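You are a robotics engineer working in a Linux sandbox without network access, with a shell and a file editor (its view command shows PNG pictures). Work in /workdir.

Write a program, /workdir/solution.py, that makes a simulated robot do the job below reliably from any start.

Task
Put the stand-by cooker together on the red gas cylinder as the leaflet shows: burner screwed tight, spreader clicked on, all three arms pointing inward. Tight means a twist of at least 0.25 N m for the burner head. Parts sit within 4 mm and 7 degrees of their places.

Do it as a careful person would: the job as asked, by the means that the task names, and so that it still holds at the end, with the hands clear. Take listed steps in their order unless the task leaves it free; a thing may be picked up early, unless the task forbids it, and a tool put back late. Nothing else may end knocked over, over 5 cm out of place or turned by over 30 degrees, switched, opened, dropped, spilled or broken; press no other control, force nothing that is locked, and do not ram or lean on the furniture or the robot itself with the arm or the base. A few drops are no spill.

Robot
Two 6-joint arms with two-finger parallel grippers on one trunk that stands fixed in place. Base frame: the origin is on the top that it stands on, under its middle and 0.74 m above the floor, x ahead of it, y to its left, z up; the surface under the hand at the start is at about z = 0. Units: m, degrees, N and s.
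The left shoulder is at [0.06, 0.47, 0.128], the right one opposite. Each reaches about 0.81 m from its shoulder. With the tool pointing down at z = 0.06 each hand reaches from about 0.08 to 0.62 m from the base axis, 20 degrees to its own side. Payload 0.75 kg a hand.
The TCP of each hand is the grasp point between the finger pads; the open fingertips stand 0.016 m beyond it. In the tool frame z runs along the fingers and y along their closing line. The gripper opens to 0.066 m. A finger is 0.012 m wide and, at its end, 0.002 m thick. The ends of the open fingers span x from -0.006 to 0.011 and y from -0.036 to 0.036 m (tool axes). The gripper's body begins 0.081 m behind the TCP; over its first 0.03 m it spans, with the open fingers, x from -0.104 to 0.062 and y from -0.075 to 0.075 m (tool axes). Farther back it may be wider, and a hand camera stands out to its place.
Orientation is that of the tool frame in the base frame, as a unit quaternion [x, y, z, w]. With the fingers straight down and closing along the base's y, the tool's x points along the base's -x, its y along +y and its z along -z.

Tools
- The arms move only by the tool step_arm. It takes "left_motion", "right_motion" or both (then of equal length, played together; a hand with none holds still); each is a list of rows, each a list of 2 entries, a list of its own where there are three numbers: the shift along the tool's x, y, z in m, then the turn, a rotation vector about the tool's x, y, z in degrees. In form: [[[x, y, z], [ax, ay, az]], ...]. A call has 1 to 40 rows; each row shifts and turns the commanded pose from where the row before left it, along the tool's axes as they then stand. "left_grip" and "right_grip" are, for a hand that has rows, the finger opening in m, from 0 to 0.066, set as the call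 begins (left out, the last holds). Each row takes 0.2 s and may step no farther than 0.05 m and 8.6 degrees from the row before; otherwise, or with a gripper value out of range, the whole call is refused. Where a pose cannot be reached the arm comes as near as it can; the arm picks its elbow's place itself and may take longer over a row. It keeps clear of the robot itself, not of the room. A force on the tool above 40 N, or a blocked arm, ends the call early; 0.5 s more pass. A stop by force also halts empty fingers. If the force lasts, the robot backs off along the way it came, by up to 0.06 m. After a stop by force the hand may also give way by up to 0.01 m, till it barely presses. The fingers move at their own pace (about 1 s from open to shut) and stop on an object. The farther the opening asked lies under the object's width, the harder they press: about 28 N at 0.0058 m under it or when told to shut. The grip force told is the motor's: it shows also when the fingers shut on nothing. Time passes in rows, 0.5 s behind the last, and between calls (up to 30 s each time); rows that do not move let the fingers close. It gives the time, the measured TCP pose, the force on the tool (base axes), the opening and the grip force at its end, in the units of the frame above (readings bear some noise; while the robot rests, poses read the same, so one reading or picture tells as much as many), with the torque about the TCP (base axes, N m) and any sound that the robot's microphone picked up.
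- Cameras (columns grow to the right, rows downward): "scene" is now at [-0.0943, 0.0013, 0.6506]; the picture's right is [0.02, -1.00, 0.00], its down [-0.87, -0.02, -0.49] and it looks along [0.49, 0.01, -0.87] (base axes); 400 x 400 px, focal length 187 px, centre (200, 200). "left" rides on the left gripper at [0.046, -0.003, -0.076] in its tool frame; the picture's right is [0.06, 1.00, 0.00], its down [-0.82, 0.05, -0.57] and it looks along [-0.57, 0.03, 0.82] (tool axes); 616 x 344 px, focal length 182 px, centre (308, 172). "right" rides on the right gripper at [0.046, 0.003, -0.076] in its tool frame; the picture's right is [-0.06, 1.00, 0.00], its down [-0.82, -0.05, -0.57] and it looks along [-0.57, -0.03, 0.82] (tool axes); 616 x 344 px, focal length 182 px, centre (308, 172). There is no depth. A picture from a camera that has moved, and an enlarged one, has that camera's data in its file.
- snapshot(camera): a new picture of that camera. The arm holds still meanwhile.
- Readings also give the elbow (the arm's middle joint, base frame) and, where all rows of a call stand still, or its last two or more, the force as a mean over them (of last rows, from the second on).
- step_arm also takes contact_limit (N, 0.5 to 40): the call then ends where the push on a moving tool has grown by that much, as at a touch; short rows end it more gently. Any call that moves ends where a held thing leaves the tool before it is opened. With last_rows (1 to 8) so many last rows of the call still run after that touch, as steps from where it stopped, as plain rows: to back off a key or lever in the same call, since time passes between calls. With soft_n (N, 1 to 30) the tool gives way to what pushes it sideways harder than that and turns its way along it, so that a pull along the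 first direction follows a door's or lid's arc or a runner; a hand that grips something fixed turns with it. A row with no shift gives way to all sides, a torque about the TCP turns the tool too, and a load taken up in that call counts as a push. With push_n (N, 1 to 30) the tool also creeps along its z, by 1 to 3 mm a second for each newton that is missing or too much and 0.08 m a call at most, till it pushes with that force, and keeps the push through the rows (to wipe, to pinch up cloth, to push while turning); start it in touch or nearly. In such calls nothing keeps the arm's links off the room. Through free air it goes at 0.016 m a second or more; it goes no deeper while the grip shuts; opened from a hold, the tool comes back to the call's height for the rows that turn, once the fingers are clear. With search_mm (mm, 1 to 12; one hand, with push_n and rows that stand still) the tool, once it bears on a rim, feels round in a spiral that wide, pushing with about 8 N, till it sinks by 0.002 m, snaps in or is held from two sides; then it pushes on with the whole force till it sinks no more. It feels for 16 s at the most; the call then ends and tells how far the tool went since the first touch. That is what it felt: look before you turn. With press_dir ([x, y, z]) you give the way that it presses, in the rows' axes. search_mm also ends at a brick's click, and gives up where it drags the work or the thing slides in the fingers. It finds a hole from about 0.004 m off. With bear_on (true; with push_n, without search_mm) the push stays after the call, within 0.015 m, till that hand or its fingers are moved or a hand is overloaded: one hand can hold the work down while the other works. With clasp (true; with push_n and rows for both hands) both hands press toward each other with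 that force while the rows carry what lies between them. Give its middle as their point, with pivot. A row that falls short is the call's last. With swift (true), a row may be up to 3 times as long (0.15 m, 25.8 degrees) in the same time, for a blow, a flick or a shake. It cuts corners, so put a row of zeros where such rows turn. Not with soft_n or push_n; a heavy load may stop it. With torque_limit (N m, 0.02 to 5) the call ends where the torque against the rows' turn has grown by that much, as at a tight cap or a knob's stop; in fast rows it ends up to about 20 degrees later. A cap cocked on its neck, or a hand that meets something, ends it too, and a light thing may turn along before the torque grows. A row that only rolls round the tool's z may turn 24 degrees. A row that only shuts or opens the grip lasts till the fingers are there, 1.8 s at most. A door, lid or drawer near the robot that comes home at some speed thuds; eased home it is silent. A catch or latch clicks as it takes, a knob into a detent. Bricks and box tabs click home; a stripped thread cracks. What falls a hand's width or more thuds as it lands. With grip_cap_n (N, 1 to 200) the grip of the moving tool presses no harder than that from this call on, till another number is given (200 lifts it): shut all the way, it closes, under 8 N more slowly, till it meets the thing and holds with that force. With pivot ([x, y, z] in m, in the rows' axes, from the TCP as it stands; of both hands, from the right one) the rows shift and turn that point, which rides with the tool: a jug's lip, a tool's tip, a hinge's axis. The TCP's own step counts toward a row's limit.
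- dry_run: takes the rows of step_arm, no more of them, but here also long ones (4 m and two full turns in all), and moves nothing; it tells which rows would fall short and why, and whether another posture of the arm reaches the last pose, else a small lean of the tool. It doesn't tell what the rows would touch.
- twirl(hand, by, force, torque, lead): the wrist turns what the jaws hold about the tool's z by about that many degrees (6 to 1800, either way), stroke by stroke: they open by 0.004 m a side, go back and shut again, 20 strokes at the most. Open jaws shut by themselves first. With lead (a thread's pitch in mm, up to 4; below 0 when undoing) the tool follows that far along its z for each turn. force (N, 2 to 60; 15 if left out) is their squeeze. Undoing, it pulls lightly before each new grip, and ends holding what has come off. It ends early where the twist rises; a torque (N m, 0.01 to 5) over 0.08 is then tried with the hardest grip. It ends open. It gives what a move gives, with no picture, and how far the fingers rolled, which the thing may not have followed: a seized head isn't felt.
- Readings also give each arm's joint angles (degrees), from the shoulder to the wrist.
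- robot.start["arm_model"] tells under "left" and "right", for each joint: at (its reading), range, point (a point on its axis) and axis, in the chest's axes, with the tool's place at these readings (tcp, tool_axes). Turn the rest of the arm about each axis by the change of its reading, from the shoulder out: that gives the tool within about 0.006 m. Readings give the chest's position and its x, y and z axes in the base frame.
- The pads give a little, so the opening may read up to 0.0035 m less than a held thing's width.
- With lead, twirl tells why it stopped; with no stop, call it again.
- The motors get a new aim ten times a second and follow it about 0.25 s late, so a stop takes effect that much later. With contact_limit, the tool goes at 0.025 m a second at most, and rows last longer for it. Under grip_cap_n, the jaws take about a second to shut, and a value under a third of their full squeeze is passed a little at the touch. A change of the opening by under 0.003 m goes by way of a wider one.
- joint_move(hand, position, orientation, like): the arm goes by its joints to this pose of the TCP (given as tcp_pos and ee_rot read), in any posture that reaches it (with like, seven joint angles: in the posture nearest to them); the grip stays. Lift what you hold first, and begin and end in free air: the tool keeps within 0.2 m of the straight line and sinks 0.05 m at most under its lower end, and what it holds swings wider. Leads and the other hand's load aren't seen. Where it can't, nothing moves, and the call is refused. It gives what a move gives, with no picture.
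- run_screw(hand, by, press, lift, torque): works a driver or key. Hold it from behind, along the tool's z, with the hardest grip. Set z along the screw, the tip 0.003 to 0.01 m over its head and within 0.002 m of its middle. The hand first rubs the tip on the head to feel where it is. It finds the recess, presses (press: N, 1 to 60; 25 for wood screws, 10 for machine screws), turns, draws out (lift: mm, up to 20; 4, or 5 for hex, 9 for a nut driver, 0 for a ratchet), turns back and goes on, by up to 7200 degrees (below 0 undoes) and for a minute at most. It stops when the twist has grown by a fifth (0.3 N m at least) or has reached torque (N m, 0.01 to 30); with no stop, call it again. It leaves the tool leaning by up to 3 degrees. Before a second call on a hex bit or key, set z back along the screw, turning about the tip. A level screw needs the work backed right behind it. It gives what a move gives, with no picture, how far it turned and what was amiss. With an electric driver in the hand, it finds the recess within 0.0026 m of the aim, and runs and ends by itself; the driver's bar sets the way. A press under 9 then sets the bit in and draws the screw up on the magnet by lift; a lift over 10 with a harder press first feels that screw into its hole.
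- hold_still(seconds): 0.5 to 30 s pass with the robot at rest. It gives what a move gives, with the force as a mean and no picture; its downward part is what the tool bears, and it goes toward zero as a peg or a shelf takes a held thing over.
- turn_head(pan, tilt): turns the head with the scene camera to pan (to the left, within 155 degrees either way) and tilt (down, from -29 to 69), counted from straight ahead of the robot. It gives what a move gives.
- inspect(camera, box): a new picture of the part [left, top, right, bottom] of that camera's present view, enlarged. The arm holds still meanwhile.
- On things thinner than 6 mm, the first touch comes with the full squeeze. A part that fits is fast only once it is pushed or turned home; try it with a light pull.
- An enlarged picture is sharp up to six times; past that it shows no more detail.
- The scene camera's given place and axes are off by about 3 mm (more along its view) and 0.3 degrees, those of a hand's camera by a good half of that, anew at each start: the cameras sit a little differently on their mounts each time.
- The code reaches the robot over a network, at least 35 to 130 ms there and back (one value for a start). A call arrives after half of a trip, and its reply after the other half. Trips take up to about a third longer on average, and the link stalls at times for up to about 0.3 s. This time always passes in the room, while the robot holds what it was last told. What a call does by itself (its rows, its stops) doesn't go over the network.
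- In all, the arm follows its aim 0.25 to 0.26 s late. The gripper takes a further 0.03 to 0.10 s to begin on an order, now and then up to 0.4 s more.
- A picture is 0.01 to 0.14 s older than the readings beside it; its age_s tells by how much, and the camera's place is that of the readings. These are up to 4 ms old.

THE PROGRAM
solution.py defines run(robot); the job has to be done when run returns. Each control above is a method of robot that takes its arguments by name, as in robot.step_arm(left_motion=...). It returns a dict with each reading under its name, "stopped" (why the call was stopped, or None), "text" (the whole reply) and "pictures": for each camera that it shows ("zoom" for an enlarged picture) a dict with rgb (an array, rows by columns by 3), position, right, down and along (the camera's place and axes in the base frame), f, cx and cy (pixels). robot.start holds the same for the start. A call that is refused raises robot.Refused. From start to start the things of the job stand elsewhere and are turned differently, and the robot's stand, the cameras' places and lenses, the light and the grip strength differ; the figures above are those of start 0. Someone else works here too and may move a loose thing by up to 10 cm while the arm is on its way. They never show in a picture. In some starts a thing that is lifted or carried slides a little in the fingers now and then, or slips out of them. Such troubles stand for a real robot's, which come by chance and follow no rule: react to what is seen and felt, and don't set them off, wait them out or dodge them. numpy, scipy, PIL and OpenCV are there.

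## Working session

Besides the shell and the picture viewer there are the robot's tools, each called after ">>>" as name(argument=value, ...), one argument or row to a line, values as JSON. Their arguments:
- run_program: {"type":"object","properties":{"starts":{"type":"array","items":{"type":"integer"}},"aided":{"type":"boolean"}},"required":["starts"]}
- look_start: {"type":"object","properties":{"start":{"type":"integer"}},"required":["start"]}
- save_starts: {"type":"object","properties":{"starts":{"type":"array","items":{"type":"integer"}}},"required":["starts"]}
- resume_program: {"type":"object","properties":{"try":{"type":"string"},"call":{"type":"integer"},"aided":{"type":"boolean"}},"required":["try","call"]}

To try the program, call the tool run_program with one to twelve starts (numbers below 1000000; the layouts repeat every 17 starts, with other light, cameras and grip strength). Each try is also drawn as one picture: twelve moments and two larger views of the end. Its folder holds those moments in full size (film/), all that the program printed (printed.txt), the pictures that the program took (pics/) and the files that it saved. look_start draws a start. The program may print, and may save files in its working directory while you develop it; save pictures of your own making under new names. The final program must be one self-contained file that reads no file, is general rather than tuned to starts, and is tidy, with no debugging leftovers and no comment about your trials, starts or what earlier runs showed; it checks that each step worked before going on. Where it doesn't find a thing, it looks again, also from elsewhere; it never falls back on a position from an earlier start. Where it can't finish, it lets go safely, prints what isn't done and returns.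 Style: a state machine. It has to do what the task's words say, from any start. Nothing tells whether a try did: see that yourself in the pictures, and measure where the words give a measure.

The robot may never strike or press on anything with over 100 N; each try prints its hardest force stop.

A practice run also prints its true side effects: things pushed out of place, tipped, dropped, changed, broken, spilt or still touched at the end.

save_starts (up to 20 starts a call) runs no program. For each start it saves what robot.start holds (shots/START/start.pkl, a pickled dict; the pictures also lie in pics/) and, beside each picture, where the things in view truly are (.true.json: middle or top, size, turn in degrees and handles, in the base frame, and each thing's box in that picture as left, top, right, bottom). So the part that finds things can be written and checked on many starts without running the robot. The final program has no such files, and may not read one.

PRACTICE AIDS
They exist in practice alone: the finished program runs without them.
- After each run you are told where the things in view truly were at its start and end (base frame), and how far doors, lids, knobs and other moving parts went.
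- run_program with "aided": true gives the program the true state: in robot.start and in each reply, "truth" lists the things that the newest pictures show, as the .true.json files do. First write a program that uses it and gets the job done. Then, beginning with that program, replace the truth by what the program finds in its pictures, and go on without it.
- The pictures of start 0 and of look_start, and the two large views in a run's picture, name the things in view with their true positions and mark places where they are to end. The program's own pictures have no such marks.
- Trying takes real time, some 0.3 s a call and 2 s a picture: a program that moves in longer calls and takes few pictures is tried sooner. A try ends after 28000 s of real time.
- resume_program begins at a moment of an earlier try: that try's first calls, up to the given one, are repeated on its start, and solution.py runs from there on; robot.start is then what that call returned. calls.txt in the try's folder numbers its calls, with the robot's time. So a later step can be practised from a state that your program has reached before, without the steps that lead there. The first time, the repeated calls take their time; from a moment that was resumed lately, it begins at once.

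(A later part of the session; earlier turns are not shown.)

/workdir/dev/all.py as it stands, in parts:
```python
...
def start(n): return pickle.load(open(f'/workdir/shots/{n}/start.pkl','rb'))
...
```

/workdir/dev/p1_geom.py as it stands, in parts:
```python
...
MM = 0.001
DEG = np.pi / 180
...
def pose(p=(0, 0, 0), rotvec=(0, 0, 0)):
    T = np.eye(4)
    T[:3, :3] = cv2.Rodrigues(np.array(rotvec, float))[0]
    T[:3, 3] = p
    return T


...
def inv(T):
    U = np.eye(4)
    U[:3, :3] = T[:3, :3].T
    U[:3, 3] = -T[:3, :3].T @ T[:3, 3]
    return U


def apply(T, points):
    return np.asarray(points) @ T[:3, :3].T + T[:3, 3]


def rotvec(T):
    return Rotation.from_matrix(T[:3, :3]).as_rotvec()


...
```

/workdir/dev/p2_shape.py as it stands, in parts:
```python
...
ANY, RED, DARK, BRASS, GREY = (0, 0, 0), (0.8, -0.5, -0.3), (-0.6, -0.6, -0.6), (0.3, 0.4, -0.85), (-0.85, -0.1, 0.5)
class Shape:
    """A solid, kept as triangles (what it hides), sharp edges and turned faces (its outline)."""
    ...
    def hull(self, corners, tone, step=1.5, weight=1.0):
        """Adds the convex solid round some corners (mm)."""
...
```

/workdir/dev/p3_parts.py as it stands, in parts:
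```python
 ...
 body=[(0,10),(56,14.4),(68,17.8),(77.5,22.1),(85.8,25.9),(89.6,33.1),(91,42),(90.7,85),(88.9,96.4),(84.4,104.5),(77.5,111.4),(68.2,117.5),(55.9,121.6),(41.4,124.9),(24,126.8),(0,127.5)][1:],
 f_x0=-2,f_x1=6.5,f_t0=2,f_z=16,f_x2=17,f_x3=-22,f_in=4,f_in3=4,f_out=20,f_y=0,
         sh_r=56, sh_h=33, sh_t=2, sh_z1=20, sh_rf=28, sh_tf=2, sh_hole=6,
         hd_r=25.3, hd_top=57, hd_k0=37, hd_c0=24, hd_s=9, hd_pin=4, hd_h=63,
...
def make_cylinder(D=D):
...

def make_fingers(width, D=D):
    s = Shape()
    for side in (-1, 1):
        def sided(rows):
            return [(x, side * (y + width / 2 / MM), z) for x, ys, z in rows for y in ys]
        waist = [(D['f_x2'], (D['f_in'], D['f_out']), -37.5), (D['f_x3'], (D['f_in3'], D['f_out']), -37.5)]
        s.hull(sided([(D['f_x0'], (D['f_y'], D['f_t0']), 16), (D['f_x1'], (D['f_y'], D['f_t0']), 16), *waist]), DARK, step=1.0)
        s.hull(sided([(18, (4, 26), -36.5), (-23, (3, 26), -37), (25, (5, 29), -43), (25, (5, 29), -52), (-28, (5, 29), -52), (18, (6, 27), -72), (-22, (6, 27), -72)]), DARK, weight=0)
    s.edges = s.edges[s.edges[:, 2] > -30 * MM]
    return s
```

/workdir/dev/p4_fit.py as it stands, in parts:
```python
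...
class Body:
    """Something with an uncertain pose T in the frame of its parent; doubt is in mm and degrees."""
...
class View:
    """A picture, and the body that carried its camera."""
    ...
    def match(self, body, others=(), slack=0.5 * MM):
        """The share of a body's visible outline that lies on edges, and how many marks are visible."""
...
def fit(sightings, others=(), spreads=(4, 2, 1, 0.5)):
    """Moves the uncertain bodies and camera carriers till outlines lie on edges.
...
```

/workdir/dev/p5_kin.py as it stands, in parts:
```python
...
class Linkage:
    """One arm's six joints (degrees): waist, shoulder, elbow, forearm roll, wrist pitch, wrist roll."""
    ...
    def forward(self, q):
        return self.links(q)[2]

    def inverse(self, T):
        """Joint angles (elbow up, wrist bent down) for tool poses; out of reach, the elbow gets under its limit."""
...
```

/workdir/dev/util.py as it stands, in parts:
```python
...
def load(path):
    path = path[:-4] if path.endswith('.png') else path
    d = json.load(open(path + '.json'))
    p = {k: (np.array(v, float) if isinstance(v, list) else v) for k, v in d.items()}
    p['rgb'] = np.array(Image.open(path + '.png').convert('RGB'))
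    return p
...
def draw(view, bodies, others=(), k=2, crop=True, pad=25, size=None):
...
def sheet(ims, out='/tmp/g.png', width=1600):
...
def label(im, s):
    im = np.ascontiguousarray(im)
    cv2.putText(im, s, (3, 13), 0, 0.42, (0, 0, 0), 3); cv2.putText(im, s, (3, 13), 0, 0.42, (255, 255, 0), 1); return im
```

View /tmp/g.png

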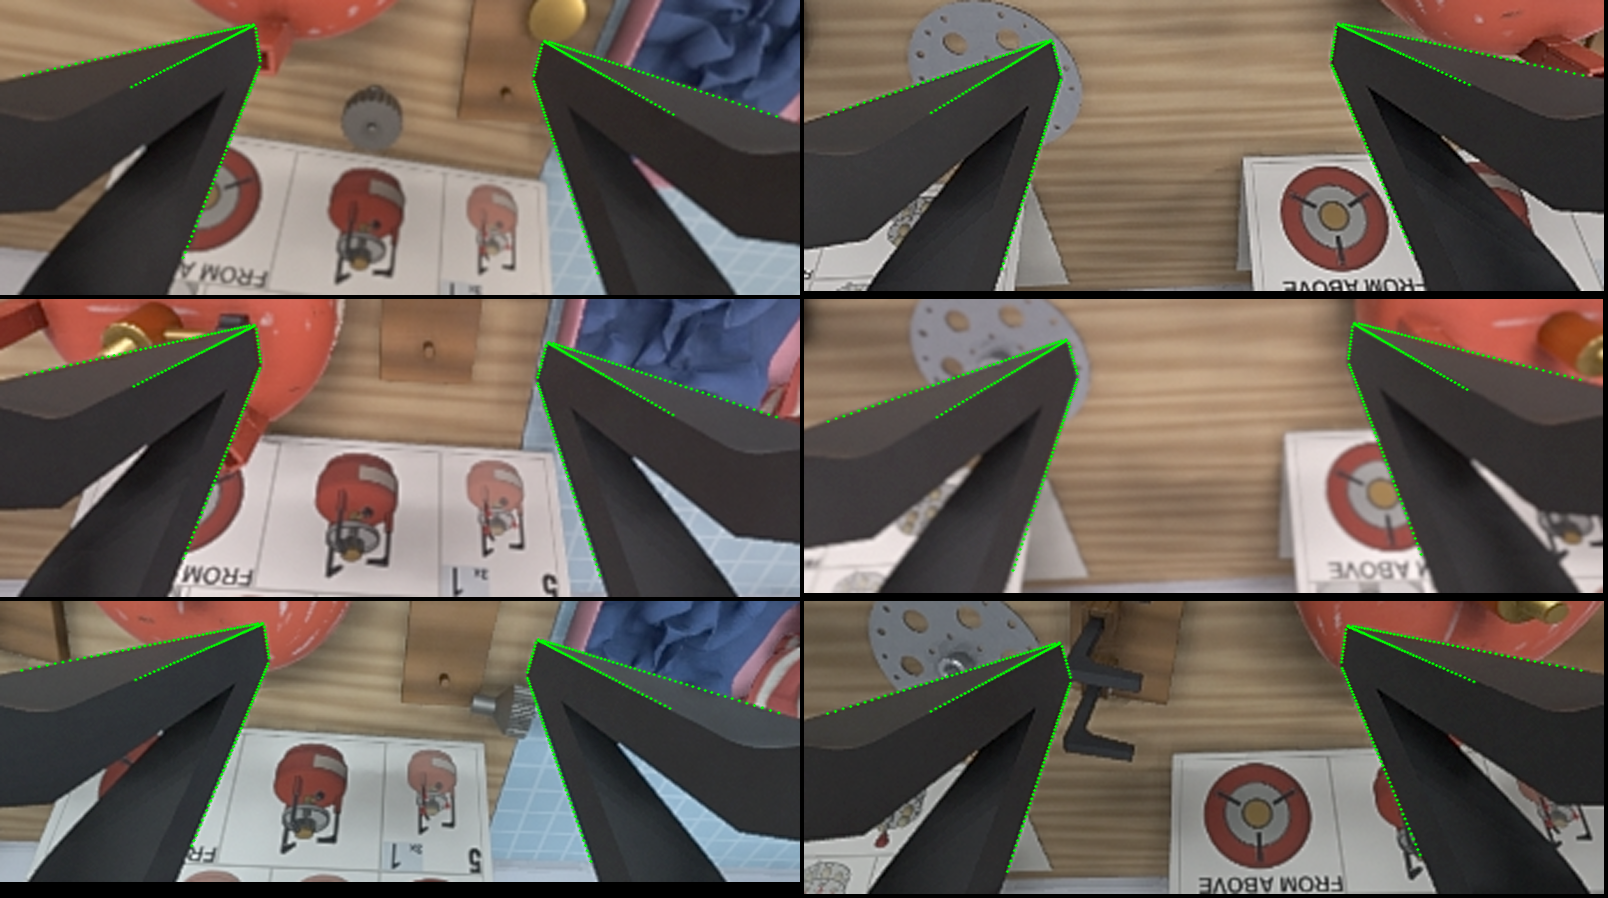

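```bash
cd /workdir; python3 - <<'E'
s=open('dev/p3_parts.py').read()
a=s.index("def make_fingers")
s=s[:a]+'''def make_fingers(width):
    s = Shape()
    tip = [(-2.2, 0.3, 1.3, 16.5), (7.9, 0.3, 1.3, 16.5), (19.4, 2.8, 21.4, -37), (-18.4, 3.9, 21.4, -37)]
    root = [(20, 4, 26, -36), (-19, 4, 23, -37), (27, 5, 29, -42), (27, 5, 29, -52), (-26, 5, 29, -52), (20, 6, 27, -72), (-20, 6, 27, -72)]
    for side, (corners, weight) in itertools.product((-1, 1), ((tip, 1), (root, 0))):
        s.hull([(x, side * (y + width / 2 / MM), z) for x, *ys, z in corners for y in ys], DARK, 1.0, weight)
    s.edges = s.edges[s.edges[:, 2] > -30 * MM]
    return s
'''
s=s.replace("\n f_x0=-2,f_x1=6.5,f_t0=2,f_z=16,f_x2=17,f_x3=-22,f_in=4,f_in3=4,f_out=20,f_y=0,","")
open('dev/p3_parts.py','w').write(s)
E
cat > /tmp/a.py <<'E'
exec(open('/workdir/dev/all.py').read())
from scipy.optimize import least_squares
out=pickle.load(open('/tmp/he.pkl','rb'))
for n in (0,7,14):
  s=start(n)
  for h in ('left','right'):
    K=Linkage(s['arm_model'][h],s['chest position'])
    rows=[o for o in out if o[0]==n and o[1]==h]
    pic=s['pictures'][h]; mount=rows[0][6]
    v=View(pic,Body(None,np.eye(4)),mount); b=Body(make_fingers(s[h+'_width']),np.eye(4),(2,.1)); fit([(v,b)],spreads=(2,1.5,1,.5,.3))
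    F=b.T
    data=[(K.inverse(o[3]),o[4]@F,o[8]) for o in rows]
    def model(p,q): return pose(p[9:12]*MM)@K.forward(q+p[:6])@pose(p[6:9]*MM)
    def res(p,data,prior):
        r=[p/prior]
        for q,T,c in data:
            E=model(p,q)@inv(T); c=c[:3,3]+[0,0,.13]
            r+= [(apply(E,c)-c)/MM/1.0, rotvec(E)/DEG/.3]
        return np.concatenate(r)
    print(n,h,'finger',(F[:3,3]*1e3).round(1),len(data))
    for name,prior in (('X free',[2.5]*6+[5]*3+[.01]*3),('X 0',[2.5]*6+[.01]*3+[.01]*3),('W free',[2.5]*6+[.01]*3+[5]*3)):
        prior=np.array(prior); p=least_squares(res,np.zeros(12),args=(data,prior),loss='soft_l1').x
        r=res(p,data,prior)[12:].reshape(-1,6)
        print('   ',name,p.round(1),'rms mm',np.sqrt((r[:,:3]**2).mean(0)).round(2),'deg',(.3*np.sqrt((r[:,3:]**2).mean(0))).round(2))
E
python3 /tmp/a.py
```

```text
0 left finger [-0.3  0.5  0.4] 14
    X free [-0.1 -0.7  0.1  1.2 -0.6  5.2  1.8  0.6 -1.4 -0.   0.  -0. ] rms mm [0.88 0.98 1.53] deg [0.64 0.55 0.19]
    X 0 [-0.1 -1.1  0.5  1.2 -0.8  5.2  0.   0.  -0.  -0.   0.  -0. ] rms mm [1.84 1.53 1.61] deg [0.6  0.58 0.22]
    W free [ 0.4 -0.4 -0.5  1.1 -0.6  5.7  0.   0.  -0.   0.7  6.2 -1.7] rms mm [0.99 1.02 1.38] deg [0.57 0.58 0.2 ]
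0 right finger [-1.8  2.4 -0.2] 14
    X free [-0.1 -0.1  0.4  0.7 -0.4  1.4  0.2  0.3 -2.2 -0.  -0.  -0. ] rms mm [0.95 0.87 0.66] deg [0.41 0.53 0.25]
    X 0 [-0.1 -0.5  0.5  0.7 -0.5  1.4  0.   0.  -0.  -0.  -0.   0. ] rms mm [1.67 0.72 0.75] deg [0.43 0.47 0.24]
    W free [-0.7  0.2  0.   0.7 -0.6  0.8 -0.  -0.  -0.  -8.  -0.2  1.8] rms mm [0.62 0.99 0.66] deg [0.35 0.35 0.14]
7 left finger [-0.5 -1.5  1.9] 14
    X free [-1.5 -0.3 -0.2  2.   2.3  0.9  0.5  0.5  2.2  0.   0.  -0. ] rms mm [1.12 0.95 1.25] deg [0.67 0.91 0.32]
    X 0 [-1.6 -0.1 -0.1  2.   2.2  0.9  0.   0.   0.   0.  -0.  -0. ] rms mm [1.38 0.9  1.28] deg [0.74 0.83 0.35]
    W free [-0.4 -0.6  0.   2.1  2.4  2.   0.  -0.  -0.   9.7  2.3 -2.2] rms mm [0.71 0.9  1.13] deg [0.66 0.66 0.25]
7 right finger [ 4.2  1.5 -1.3] 14
    X free [-0.6 -0.5  0.6  1.6  0.  -2.   0.3  0.2 -2.4 -0.  -0.  -0. ] rms mm [0.53 0.95 0.56] deg [0.46 0.37 0.13]
    X 0 [-0.6 -0.9  0.8  1.6 -0.  -2.   0.   0.  -0.  -0.  -0.  -0. ] rms mm [1.3  1.14 0.68] deg [0.38 0.38 0.13]
    W free [-0.6 -0.3  0.1  1.5 -0.1 -2.  -0.   0.  -0.  -1.5 -3.5  0.9] rms mm [0.54 0.72 0.44] deg [0.4  0.37 0.13]
14 left finger [1.2 0.9 2.4] 14
    X free [-1.2 -0.7  1.   3.4 -1.3 -1.4  1.3 -0.1 -1.8 -0.   0.  -0. ] rms mm [1.06 1.22 1.47] deg [0.42 0.8  0.25]
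    X 0 [-1.1 -1.1  1.4  3.4 -1.4 -1.3  0.  -0.  -0.  -0.   0.  -0. ] rms mm [1.84 1.53 1.46] deg [0.42 0.76 0.24]
    W free [-1.5 -0.2  0.4  3.4 -1.3 -1.6  0.   0.  -0.  -5.2  2.8  0.5] rms mm [1.05 1.   1.31] deg [0.4  0.75 0.21]
14 right finger [ 2.  -0.7  2.3] 14
    X free [ 0.1 -0.3  0.6 -1.3  0.3 -3.6 -0.8 -0.1  1.5  0.  -0.   0. ] rms mm [0.47 0.71 1.07] deg [0.67 0.34 0.16]
    X 0 [ 0.1 -0.   0.4 -1.3  0.3 -3.6 -0.  -0.   0.   0.   0.  -0. ] rms mm [0.94 1.1  1.03] deg [0.66 0.34 0.16]
    W free [ 0.3 -0.4  0.7 -1.3  0.4 -3.4 -0.   0.   0.   2.9  1.1 -1.7] rms mm [0.43 0.89 0.87] deg [0.66 0.35 0.17]
```

```bash
cd /workdir; cat > /tmp/a.py <<'E'
exec(open('/workdir/dev/all.py').read())
out=pickle.load(open('/tmp/he.pkl','rb'))
for n,h in ((0,'left'),(7,'left'),(14,'right')):
    s=start(n)
    K=Linkage(s['arm_model'][h],s['chest position'])
    rows=[o for o in out if o[0]==n and o[1]==h]
    pic=s['pictures'][h]; mount=rows[0][6]
    v=View(pic,Body(None,np.eye(4)),mount); b=Body(make_fingers(s[h+'_width']),np.eye(4),(2,.1)); fit([(v,b)],spreads=(2,1.5,1,.5,.3))
    F=b.T; print(n,h); last=None
    for o in rows:
        q=K.inverse(o[3]); d=K.inverse(o[4]@F)-q
        print(q.round(0),d.round(2),'' if last is None else np.sign(q-last).astype(int),round(o[5],2)); last=q
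E
python3 /tmp/a.py
```

```text
0 left
[ 38. -16. 113.  38.  53. -32.] [-0.86 -1.16  1.11  2.49 -0.71  3.89]  0.61
[63. 17. 60.  0. 92. 39.] [ 0.58 -0.41 -0.55  0.36  0.21  5.73] [ 1  1 -1 -1  1  1] 0.59
[ 44. -20. 108.  30.  63. -40.] [-0.71 -1.2   0.43  1.61 -0.08  4.53] [-1 -1  1  1 -1 -1] 0.6
[ 65. -36. 123. -18.  54.  11.] [ 0.21 -1.92  1.97  0.5  -2.02  6.25] [ 1 -1  1 -1 -1  1] 0.59
[ 69.  -3.  93. -13.  69.  -9.] [-0.24 -1.48  1.19  1.3  -1.45  5.26] [ 1  1 -1  1  1 -1] 0.57
[ 64.   4.  76.  -1.  84. -37.] [ 0.13 -0.74 -0.07  0.74 -0.11  5.27] [-1  1 -1  1  1 -1] 0.61
[61.  4. 83.  4. 69. 19.] [-0.26 -1.77  1.97  1.58 -2.14  4.18] [-1 -1  1  1 -1  1] 0.48
[ 51. -24. 100.   6.  62. -13.] [ 0.26 -0.47 -1.1   0.43  0.94  5.68] [-1 -1  1  1 -1 -1] 0.61
[ 95.   7.  68. -37. 104. 121.] [ 0.01 -1.06 -0.38  1.84 -0.21  5.2 ] [ 1  1 -1 -1  1  1] 0.6
[ 49.   8.  68.   5.  90. -98.] [-1.49 -0.35 -0.01  2.76 -0.37  4.03] [-1  1  1  1 -1 -1] 0.54
[ 73. -10.  86. -21.  81.  82.] [-1.34 -1.34  0.33  2.89 -0.88  4.11] [ 1 -1  1 -1 -1  1] 0.6
[ 41. -11.  94.  18.  79. -76.] [-2.03 -1.48  1.49  3.1  -0.88  3.31] [-1 -1  1  1 -1 -1] 0.6
[ 84. -11.  87. -27.  79.  40.] [-0.42 -1.72  0.65  1.93 -0.78  5.01] [ 1 -1 -1 -1 -1  1] 0.56
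[ 30.  24.  34.  33. 117. -19.] [-0.74 -1.75  2.91  1.28 -1.59  3.85] [-1  1 -1  1  1 -1] 0.51
7 left
[ 40. -27. 122.  35.  53. -29.] [-2.98  0.67 -0.28  4.    3.32 -0.97]  0.66
[67.  7. 75. -1. 88. 44.] [-1.24 -1.32  1.69  1.46  0.66  0.56] [ 1  1 -1 -1  1  1] 0.58
[ 48. -30. 115.  27.  63. -35.] [-2.9   0.36 -0.2   3.53  3.1  -0.55] [-1 -1  1  1 -1 -1] 0.59
[ 81. -45. 128. -28.  64.  26.] [-3.18 -0.99  1.81  2.56 -0.48  0.73] [ 1 -1  1 -1  1  1] 0.44
[ 76. -12. 102. -16.  69.  -1.] [-2.22 -0.55  0.8   2.53  0.97  0.55] [-1  1 -1  1  1 -1] 0.57
[ 69.  -5.  87.  -3.  82. -32.] [-1.29  0.2  -0.49  1.5   2.71  0.8 ] [-1  1 -1  1  1 -1] 0.59
[66. -5. 94.  2. 68. 25.] [-2.37 -0.52  1.08  3.21  0.94 -0.62] [-1  1  1  1 -1  1] 0.5
[  58.  -12.   96.   -3.   74. -127.] [-3.67  0.68 -0.79  4.42  2.54 -1.28] [-1 -1  1 -1  1 -1] 0.56
[ 58. -34. 107.   1.  65.  -5.] [-2.76  0.16 -0.62  3.37  2.78 -0.48] [ 1 -1  1  1 -1  1] 0.61
[104.   3.  74. -38. 108. 128.] [-1.3  -0.98  0.78  1.82  1.88  1.15] [ 1  1 -1 -1  1  1] 0.57
[ 85.  37.  32. -33. 116. -73.] [-1.26  3.36 -6.06  0.39  5.38 -1.14] [-1  1 -1  1  1 -1] 0.58
[ 52.  -2.  83.   4.  86. -95.] [-2.9   0.51 -0.6   3.48  2.57 -0.36] [-1 -1  1  1 -1 -1] 0.57
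[ 82. -18.  93. -24.  84.  90.] [-3.76 -1.03  0.7   3.87  0.87 -1.07] [ 1 -1  1 -1 -1  1] 0.64
[ 44. -21. 104.  17.  79. -74.] [-4.03  0.56 -0.28  4.17  3.14 -1.67] [-1 -1  1  1 -1 -1] 0.55
14 right
[ 34.   6.  80.  34.  76. -29.] [-0.13  0.11  0.53 -0.78  0.27 -3.89]  0.64
[ 44.  -5.  85.  21.  75. -10.] [ 0.07 -0.26  0.98 -1.04 -0.29 -3.94] [ 1 -1  1 -1 -1  1] 0.66
[ 59.  12.  57.   5.  88. -36.] [ 0.57 -0.42  1.15 -1.84 -0.32 -3.38] [ 1  1 -1 -1  1 -1] 0.68
[ 84.  15.  56. -33.  91. -11.] [ 0.48 -0.73  1.92 -1.86 -0.65 -2.82] [ 1  1 -1 -1  1  1] 0.53
[ 33.  22.  40.  32. 111. -79.] [ 0.09 -0.05  0.47 -1.19  0.33 -3.5 ] [-1  1 -1  1  1 -1] 0.63
[ 35.  -7. 103.  40.  63. -80.] [ 0.09  0.08  1.13 -0.28 -0.33 -4.33] [ 1 -1  1  1 -1 -1] 0.61
[ 94.  -7.  80. -23.  91.  89.] [-0.54 -1.08  1.65 -0.94 -0.45 -4.44] [ 1  1 -1 -1  1  1] 0.55
[ 60.  13.  71.  11.  77. -42.] [ 0.22 -0.22  1.04 -1.43 -0.42 -3.66] [-1  1 -1  1 -1 -1] 0.67
[ 73.  -1.  95. -18.  56.  28.] [-0.03  0.02  0.77 -1.44 -0.32 -3.61] [ 1 -1  1 -1 -1  1] 0.55
[ 82.  21.  59. -21.  86.  52.] [ 0.54 -0.38  1.65 -2.16 -0.57 -2.98] [ 1  1 -1 -1  1  1] 0.61
[  56.   24.   33.    4.  110. -110.] [ 0.38  1.51 -2.48 -1.62  2.12 -3.28] [-1  1 -1  1  1 -1] 0.56
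[ 93.  12.  58. -35. 104.  55.] [-0.02 -0.36  0.91 -1.35 -0.04 -3.79] [ 1 -1  1 -1 -1  1] 0.56
[ 60.  37.  27.   7. 101. 107.] [  0.55   8.33 -56.46  -1.92  10.54  -2.68] [-1  1 -1  1 -1  1] 0.49
[ 46.  -3.  77.  19.  88. -66.] [-0.1  -0.58  1.62 -0.89 -0.52 -3.87] [-1 -1  1  1 -1 -1] 0.68
```

```bash
cd /workdir; cat > /tmp/a.py <<'E'
exec(open('/workdir/dev/all.py').read())
from scipy.optimize import least_squares
out=pickle.load(open('/tmp/he.pkl','rb'))
cyl=make_cylinder(); keep=[]
for n in (0,7,14):
  s=start(n)
  for h in ('left','right'):
    K=Linkage(s['arm_model'][h],s['chest position'])
    rows=[o for o in out if o[0]==n and o[1]==h]
    pic=s['pictures'][h]; mount=rows[0][6]
    v=View(pic,Body(None,np.eye(4)),mount); b=Body(make_fingers(s[h+'_width']),np.eye(4),(2,.1)); fit([(v,b)],spreads=(2,1.5,1,.5,.3))
    F=b.T; data=[]
    for o in rows:
        hand=Body(b.shape,o[4]@F,(10,4)); v=View(o[7],hand,inv(F)@mount); c=Body(cyl,o[8])
        fit([(v,c)],[hand],(1.5,1,.5,.5,.3)); data.append((K.inverse(o[3]),hand.T,o[8])); keep.append((n,h,K.inverse(o[3]),v,c,v.match(c,[hand])[0]))
    def model(p,q): return pose(p[9:12]*MM)@K.forward(q+p[:6])@pose(p[6:9]*MM)
    def res(p,data,prior):
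        r=[p/prior]
        for q,T,c in data:
            E=model(p,q)@inv(T); c=c[:3,3]+[0,0,.13]
            r+= [(apply(E,c)-c)/MM/1.0, rotvec(E)/DEG/.3]
        return np.concatenate(r)
    print(n,h,'match',np.mean([k[-1] for k in keep[-14:]]).round(2))
    for name,prior in (('X free',[2.5]*6+[2]*3+[.5]*3),):
        prior=np.array(prior); p=least_squares(res,np.zeros(12),args=(data,prior),loss='soft_l1').x
        r=res(p,data,prior)[12:].reshape(-1,6)
        print('   ',name,p.round(1),'rms mm',np.sqrt((r[:,:3]**2).mean(0)).round(2),'deg',(.3*np.sqrt((r[:,3:]**2).mean(0))).round(2))
        if h=='left' and n<10:
            for (q,T,c),e in zip(data,r): print('     ',q.round(0),(e*[1,1,1,.3,.3,.3]).round(2))
pickle.dump(keep,open('/tmp/keep.pkl','wb'))
sheet([draw(v,[c],[v.carrier],size=(390,390)) for n,h,q,v,c,m in keep[:12]])
E
python3 /tmp/a.py
```

```text
0 left match 0.61
    X free [-0.1 -0.4 -0.3  1.3 -0.3  5.3  1.4  0.  -2.1 -0.   1.6 -0.3] rms mm [0.74 0.92 1.43] deg [0.29 0.38 0.16]
      [ 38. -16. 113.  38.  53. -32.] [-0.48 -0.15  1.45  0.24  0.13 -0.07]
      [63. 17. 60.  0. 92. 39.] [-0.7   0.32  0.34 -0.1  -0.33 -0.09]
      [ 44. -20. 108.  30.  63. -40.] [ 0.53 -0.37  0.06  0.32 -0.01  0.16]
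      [ 65. -36. 123. -18.  54.  11.] [-0.88 -1.32  0.55  0.3   0.62  0.  ]
      [ 69.  -3.  93. -13.  69.  -9.] [-0.06  0.45  0.49  0.12 -0.27 -0.08]
      [ 64.   4.  76.  -1.  84. -37.] [ 0.63  0.66  0.2   0.06 -0.19  0.14]
      [61.  4. 83.  4. 69. 19.] [-0.25  0.53  0.99  0.17 -0.16  0.19]
      [ 51. -24. 100.   6.  62. -13.] [-0.97 -1.14 -0.61  0.    0.34 -0.06]
      [ 95.   7.  68. -37. 104. 121.] [ 1.86 -0.05 -3.04  0.38 -0.49  0.03]
      [ 49.   8.  68.   5.  90. -98.] [-0.31 -0.54  0.81 -0.11 -0.54 -0.01]
      [ 73. -10.  86. -21.  81.  82.] [ 0.05 -0.6  -1.4   0.22 -0.71  0.1 ]
      [ 41. -11.  94.  18.  79. -76.] [ 0.78 -2.18 -0.09  0.39 -0.4   0.  ]
      [ 84. -11.  87. -27.  79.  40.] [ 0.41  1.37 -3.48  0.7   0.02  0.13]
      [ 30.  24.  34.  33. 117. -19.] [ 0.25 -0.52  0.78 -0.07 -0.22  0.47]
0 right match 0.62
    X free [-0.3  0.  -0.   0.7 -0.2  1.2  0.9 -0.4 -2.8 -2.6 -0.   0.1] rms mm [1.47 0.94 1.17] deg [0.25 0.28 0.23]
7 left match 0.61
    X free [-1.  -0.1 -0.3  2.   2.6  1.4  1.1  0.1 -1.4  5.4  0.3  0.2] rms mm [0.59 0.65 1.06] deg [0.35 0.48 0.2 ]
      [ 40. -27. 122.  35.  53. -29.] [ 0.18  0.14  0.14  0.31 -0.46  0.07]
      [67.  7. 75. -1. 88. 44.] [-0.5  -0.04  0.07  0.05 -0.05  0.09]
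      [ 48. -30. 115.  27.  63. -35.] [ 0.68 -0.34  0.22  0.18 -0.36  0.01]
      [ 81. -45. 128. -28.  64.  26.] [-1.43 -0.02 -1.77  1.14  0.76  0.24]
      [ 76. -12. 102. -16.  69.  -1.] [ 0.15  0.17  1.67  0.02 -0.5   0.1 ]
      [ 69.  -5.  87.  -3.  82. -32.] [ 0.21 -0.27  0.26 -0.25 -0.46  0.2 ]
      [66. -5. 94.  2. 68. 25.] [ 0.01  0.41  1.5   0.02 -0.5   0.16]
      [  58.  -12.   96.   -3.   74. -127.] [-0.84 -0.55  0.1   0.03 -0.5   0.17]
      [ 58. -34. 107.   1.  65.  -5.] [-0.34 -0.22 -1.5   0.35 -0.13  0.01]
      [104.   3.  74. -38. 108. 128.] [ 0.43 -0.09 -1.9  -0.06  0.32  0.04]
      [ 85.  37.  32. -33. 116. -73.] [-0.8   1.62 -0.7   0.16  0.27  0.2 ]
      [ 52.  -2.  83.   4.  86. -95.] [-0.19 -0.29  0.79  0.01 -0.35 -0.03]
      [ 82. -18.  93. -24.  84.  90.] [-0.56 -0.06 -0.04  0.06 -0.72  0.31]
      [ 44. -21. 104.  17.  79. -74.] [ 0.03 -1.56 -0.7   0.22 -0.68  0.49]
7 right match 0.59
    X free [-0.7 -0.4  0.3  1.6  0.2 -2.   1.6 -0.3 -3.9 -0.3 -0.4 -0.1] rms mm [1.01 1.08 0.67] deg [0.21 0.26 0.17]
14 left match 0.59
    X free [-1.3 -0.3  0.3  3.5 -0.9 -1.6  1.8  0.2 -3.3 -2.6  0.2 -0. ] rms mm [0.78 0.48 1.06] deg [0.26 0.32 0.21]
14 right match 0.62
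    X free [ 0.1  0.2  0.2 -1.4  0.6 -3.5 -0.1  0.2 -1.9  0.3  0.2  0.4] rms mm [0.59 0.79 0.83] deg [0.25 0.26 0.22]
```

View /tmp/g.png

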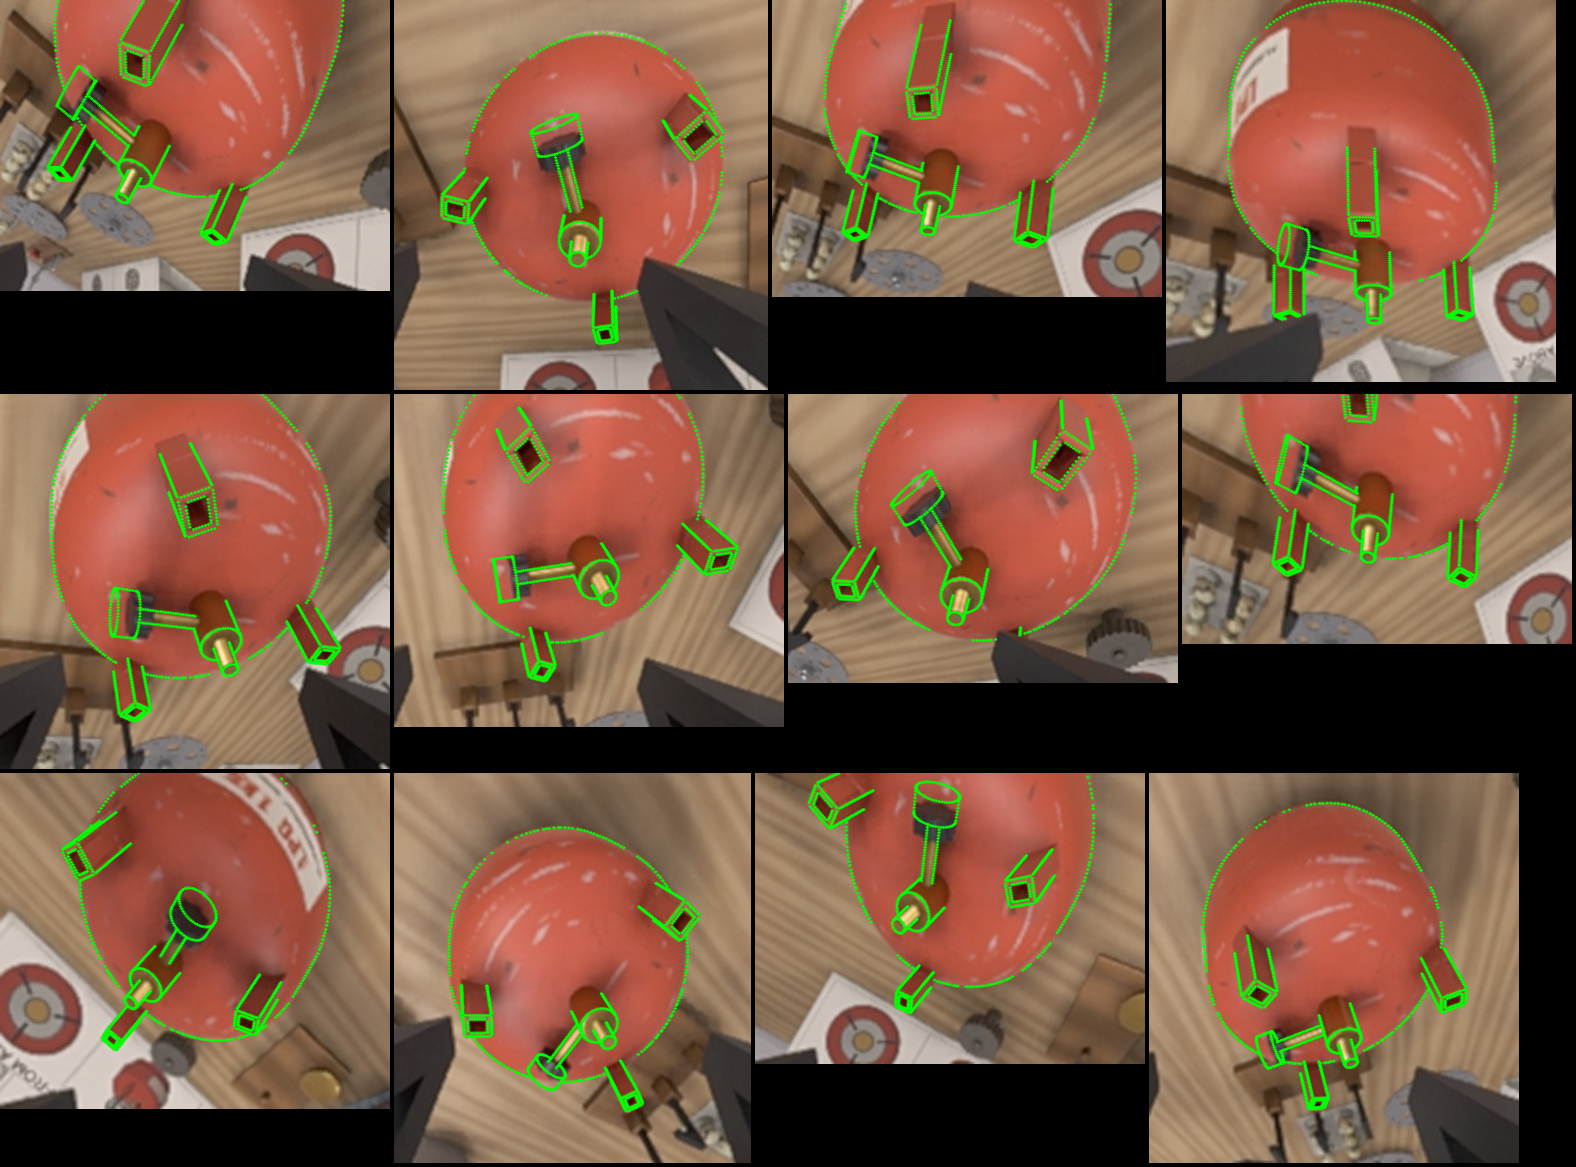

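```bash
cd /workdir; cat > /tmp/a.py <<'E'
exec(open('/workdir/dev/all.py').read())
names={}
ims=[]
for n in range(17):
    th={}
    for f in glob.glob(f'shots/{n}/pics/*.true.json'):
        for t in json.load(open(f))['things']: th[(t['name'],tuple(t['centre']))]=t
    k=330; im=np.full((270,400,3),255,np.uint8)
    P=lambda x,y:(int(200-y*k),int(260-x*k))
    for t in th.values():
        names.setdefault(t['name'],[]).append((n,t['centre'],t['size'],t['yaw'],t['foot_top_z']))
        c=t['centre']; a,b=t['size'][:2]; y=t['yaw']*DEG
        R=np.array([[np.cos(y),-np.sin(y)],[np.sin(y),np.cos(y)]])
        col={'small gas cylinder':(255,0,0),'wind shield':(0,0,255),'burner head':(0,150,0),'flame spreader':(230,160,0),'pot support arm':(0,0,0)}.get(t['name'],(150,150,150) if t['foot_top_z'][1]<.06 else (255,0,255))
        if t['name'] in('small gas cylinder','wind shield','burner head','flame spreader'): cv2.circle(im,P(*c[:2]),int(a/2*k),col,1)
        else: cv2.polylines(im,[np.array([P(*(c[:2]+R@[u*a/2,v*b/2])) for u,v in((-1,-1),(1,-1),(1,1),(-1,1))])],True,col,1)
    for s in(1,-1): cv2.circle(im,P(.06,s*.47),int(.53*k),(200,230,230),1)
    ims.append(label(im,str(n)))
sheet(ims,width=1650)
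for k,v in names.items(): print(k,len(v),v[0][2],'top',max(x[4][1] for x in v))
for k in names:
    if 'leaf' in k: print(k,[(n,c[:2],y) for n,c,s,y,f in names[k]])
E
python3 /tmp/a.py
```

```text
Traceback (most recent call last):
  File "/tmp/a.py", line 11, in <module>
    names.setdefault(t['name'],[]).append((n,t['centre'],t['size'],t['yaw'],t['foot_top_z']))
                                                         ~^^^^^^^^
KeyError: 'size'
```

View /tmp/g.png

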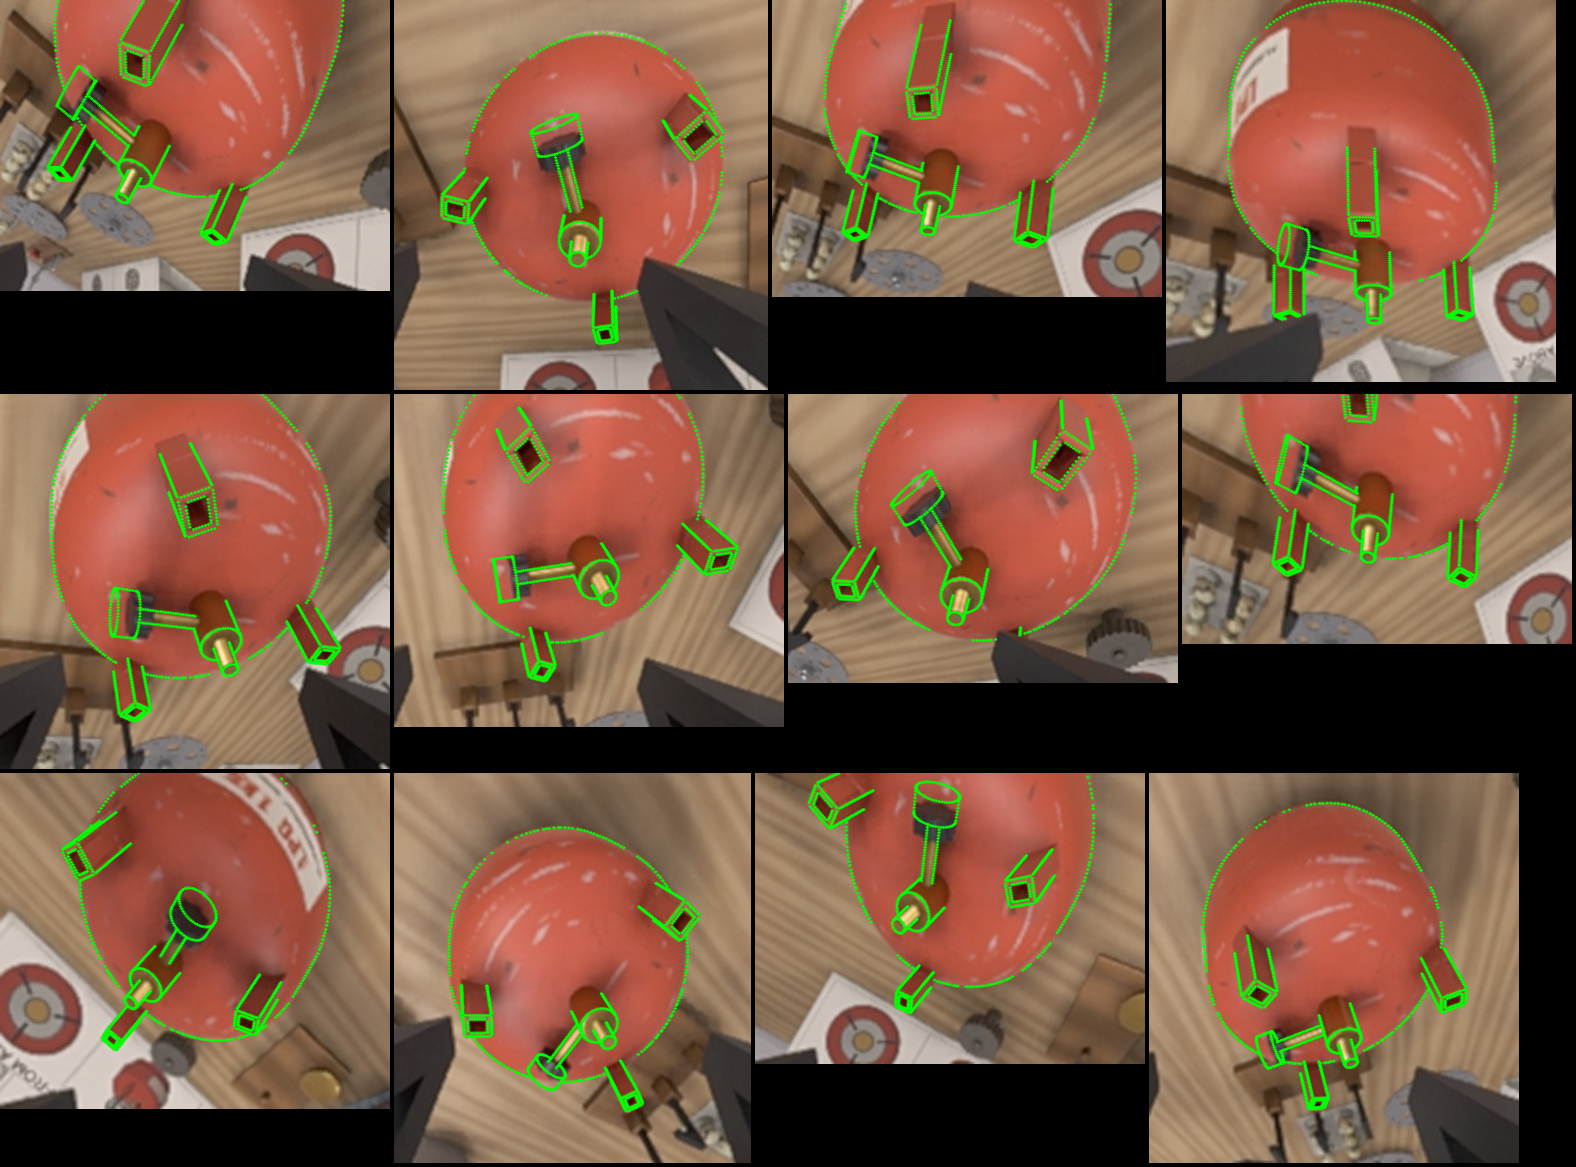

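```bash
cd /workdir; sed -i "s/    for t in th.values():/    for t in th.values():\n        if 'size' not in t: print(n,t); continue/; s/th\[(t\['name'\],tuple(t\['centre'\]))\]=t/th[(t['name'],tuple(t.get('centre',())))]=t/" /tmp/a.py; python3 /tmp/a.py | cut -c1-900
```

```text
1 {'name': 'napkin', 'centre': [0.371, 0.506, 0.017], 'corners': [[0.282, 0.603, 0.005], [0.278, 0.408, 0.005], [0.47, 0.409, 0.031], [0.471, 0.584, 0.026]], 'top_z': 0.049, 'own_corners': [[0.444, 0.596, 0.005], [0.282, 0.603, 0.005], [0.278, 0.408, 0.005], [0.47, 0.409, 0.031]], 'lies_open': 0.43, 'box': [378, 62, 508, 163]}
10 {'name': 'napkin', 'centre': [0.421, 0.556, 0.017], 'corners': [[0.332, 0.653, 0.005], [0.328, 0.458, 0.005], [0.52, 0.459, 0.031], [0.521, 0.634, 0.026]], 'top_z': 0.049, 'own_corners': [[0.494, 0.646, 0.005], [0.332, 0.653, 0.005], [0.328, 0.458, 0.005], [0.52, 0.459, 0.031]], 'lies_open': 0.43, 'box': [402, 67, 524, 164]}
small gas cylinder 17 [0.177, 0.177, 0.178] top 0.178
wind shield 17 [0.112, 0.112, 0.033] top 0.033
pot support arm 51 [0.047, 0.008, 0.115] top 0.131
burner head 17 [0.052, 0.051, 0.063] top 0.071
flame spreader 17 [0.044, 0.043, 0.012] top 0.025
arm holder 17 [0.09, 0.17, 0.052] top 0.052
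fresh quail egg 79 [0.034, 0.027, 0.027] top 0.04
burner board 17 [0.08, 0.14, 0.022] top 0.022
pulp egg holder 16 [0.15, 0.1, 0.014] top 0.014
upper egg tier 12 [0.156, 0.154, 0.02] top 0.02
stand-by cooker leaflet 9 [0.42, 0.193, 0.265] top 0.265
egg rack base 1 [0.156, 0.154, 0.031] top 0.031
stand-by cooker leaflet [(1, [0.601, 0.213], -93.0), (2, [0.609, 0.096], -91.0), (3, [0.655, 0.0], -90.0), (6, [0.609, -0.02], -90.0), (7, [0.602, 0.03], -92.0), (10, [0.649, 0.203], -88.0), (12, [0.586, 0.062], -90.0), (14, [0.593, -0.029], -89.0), (15, [0.537, 0.095], -90.0)]
```

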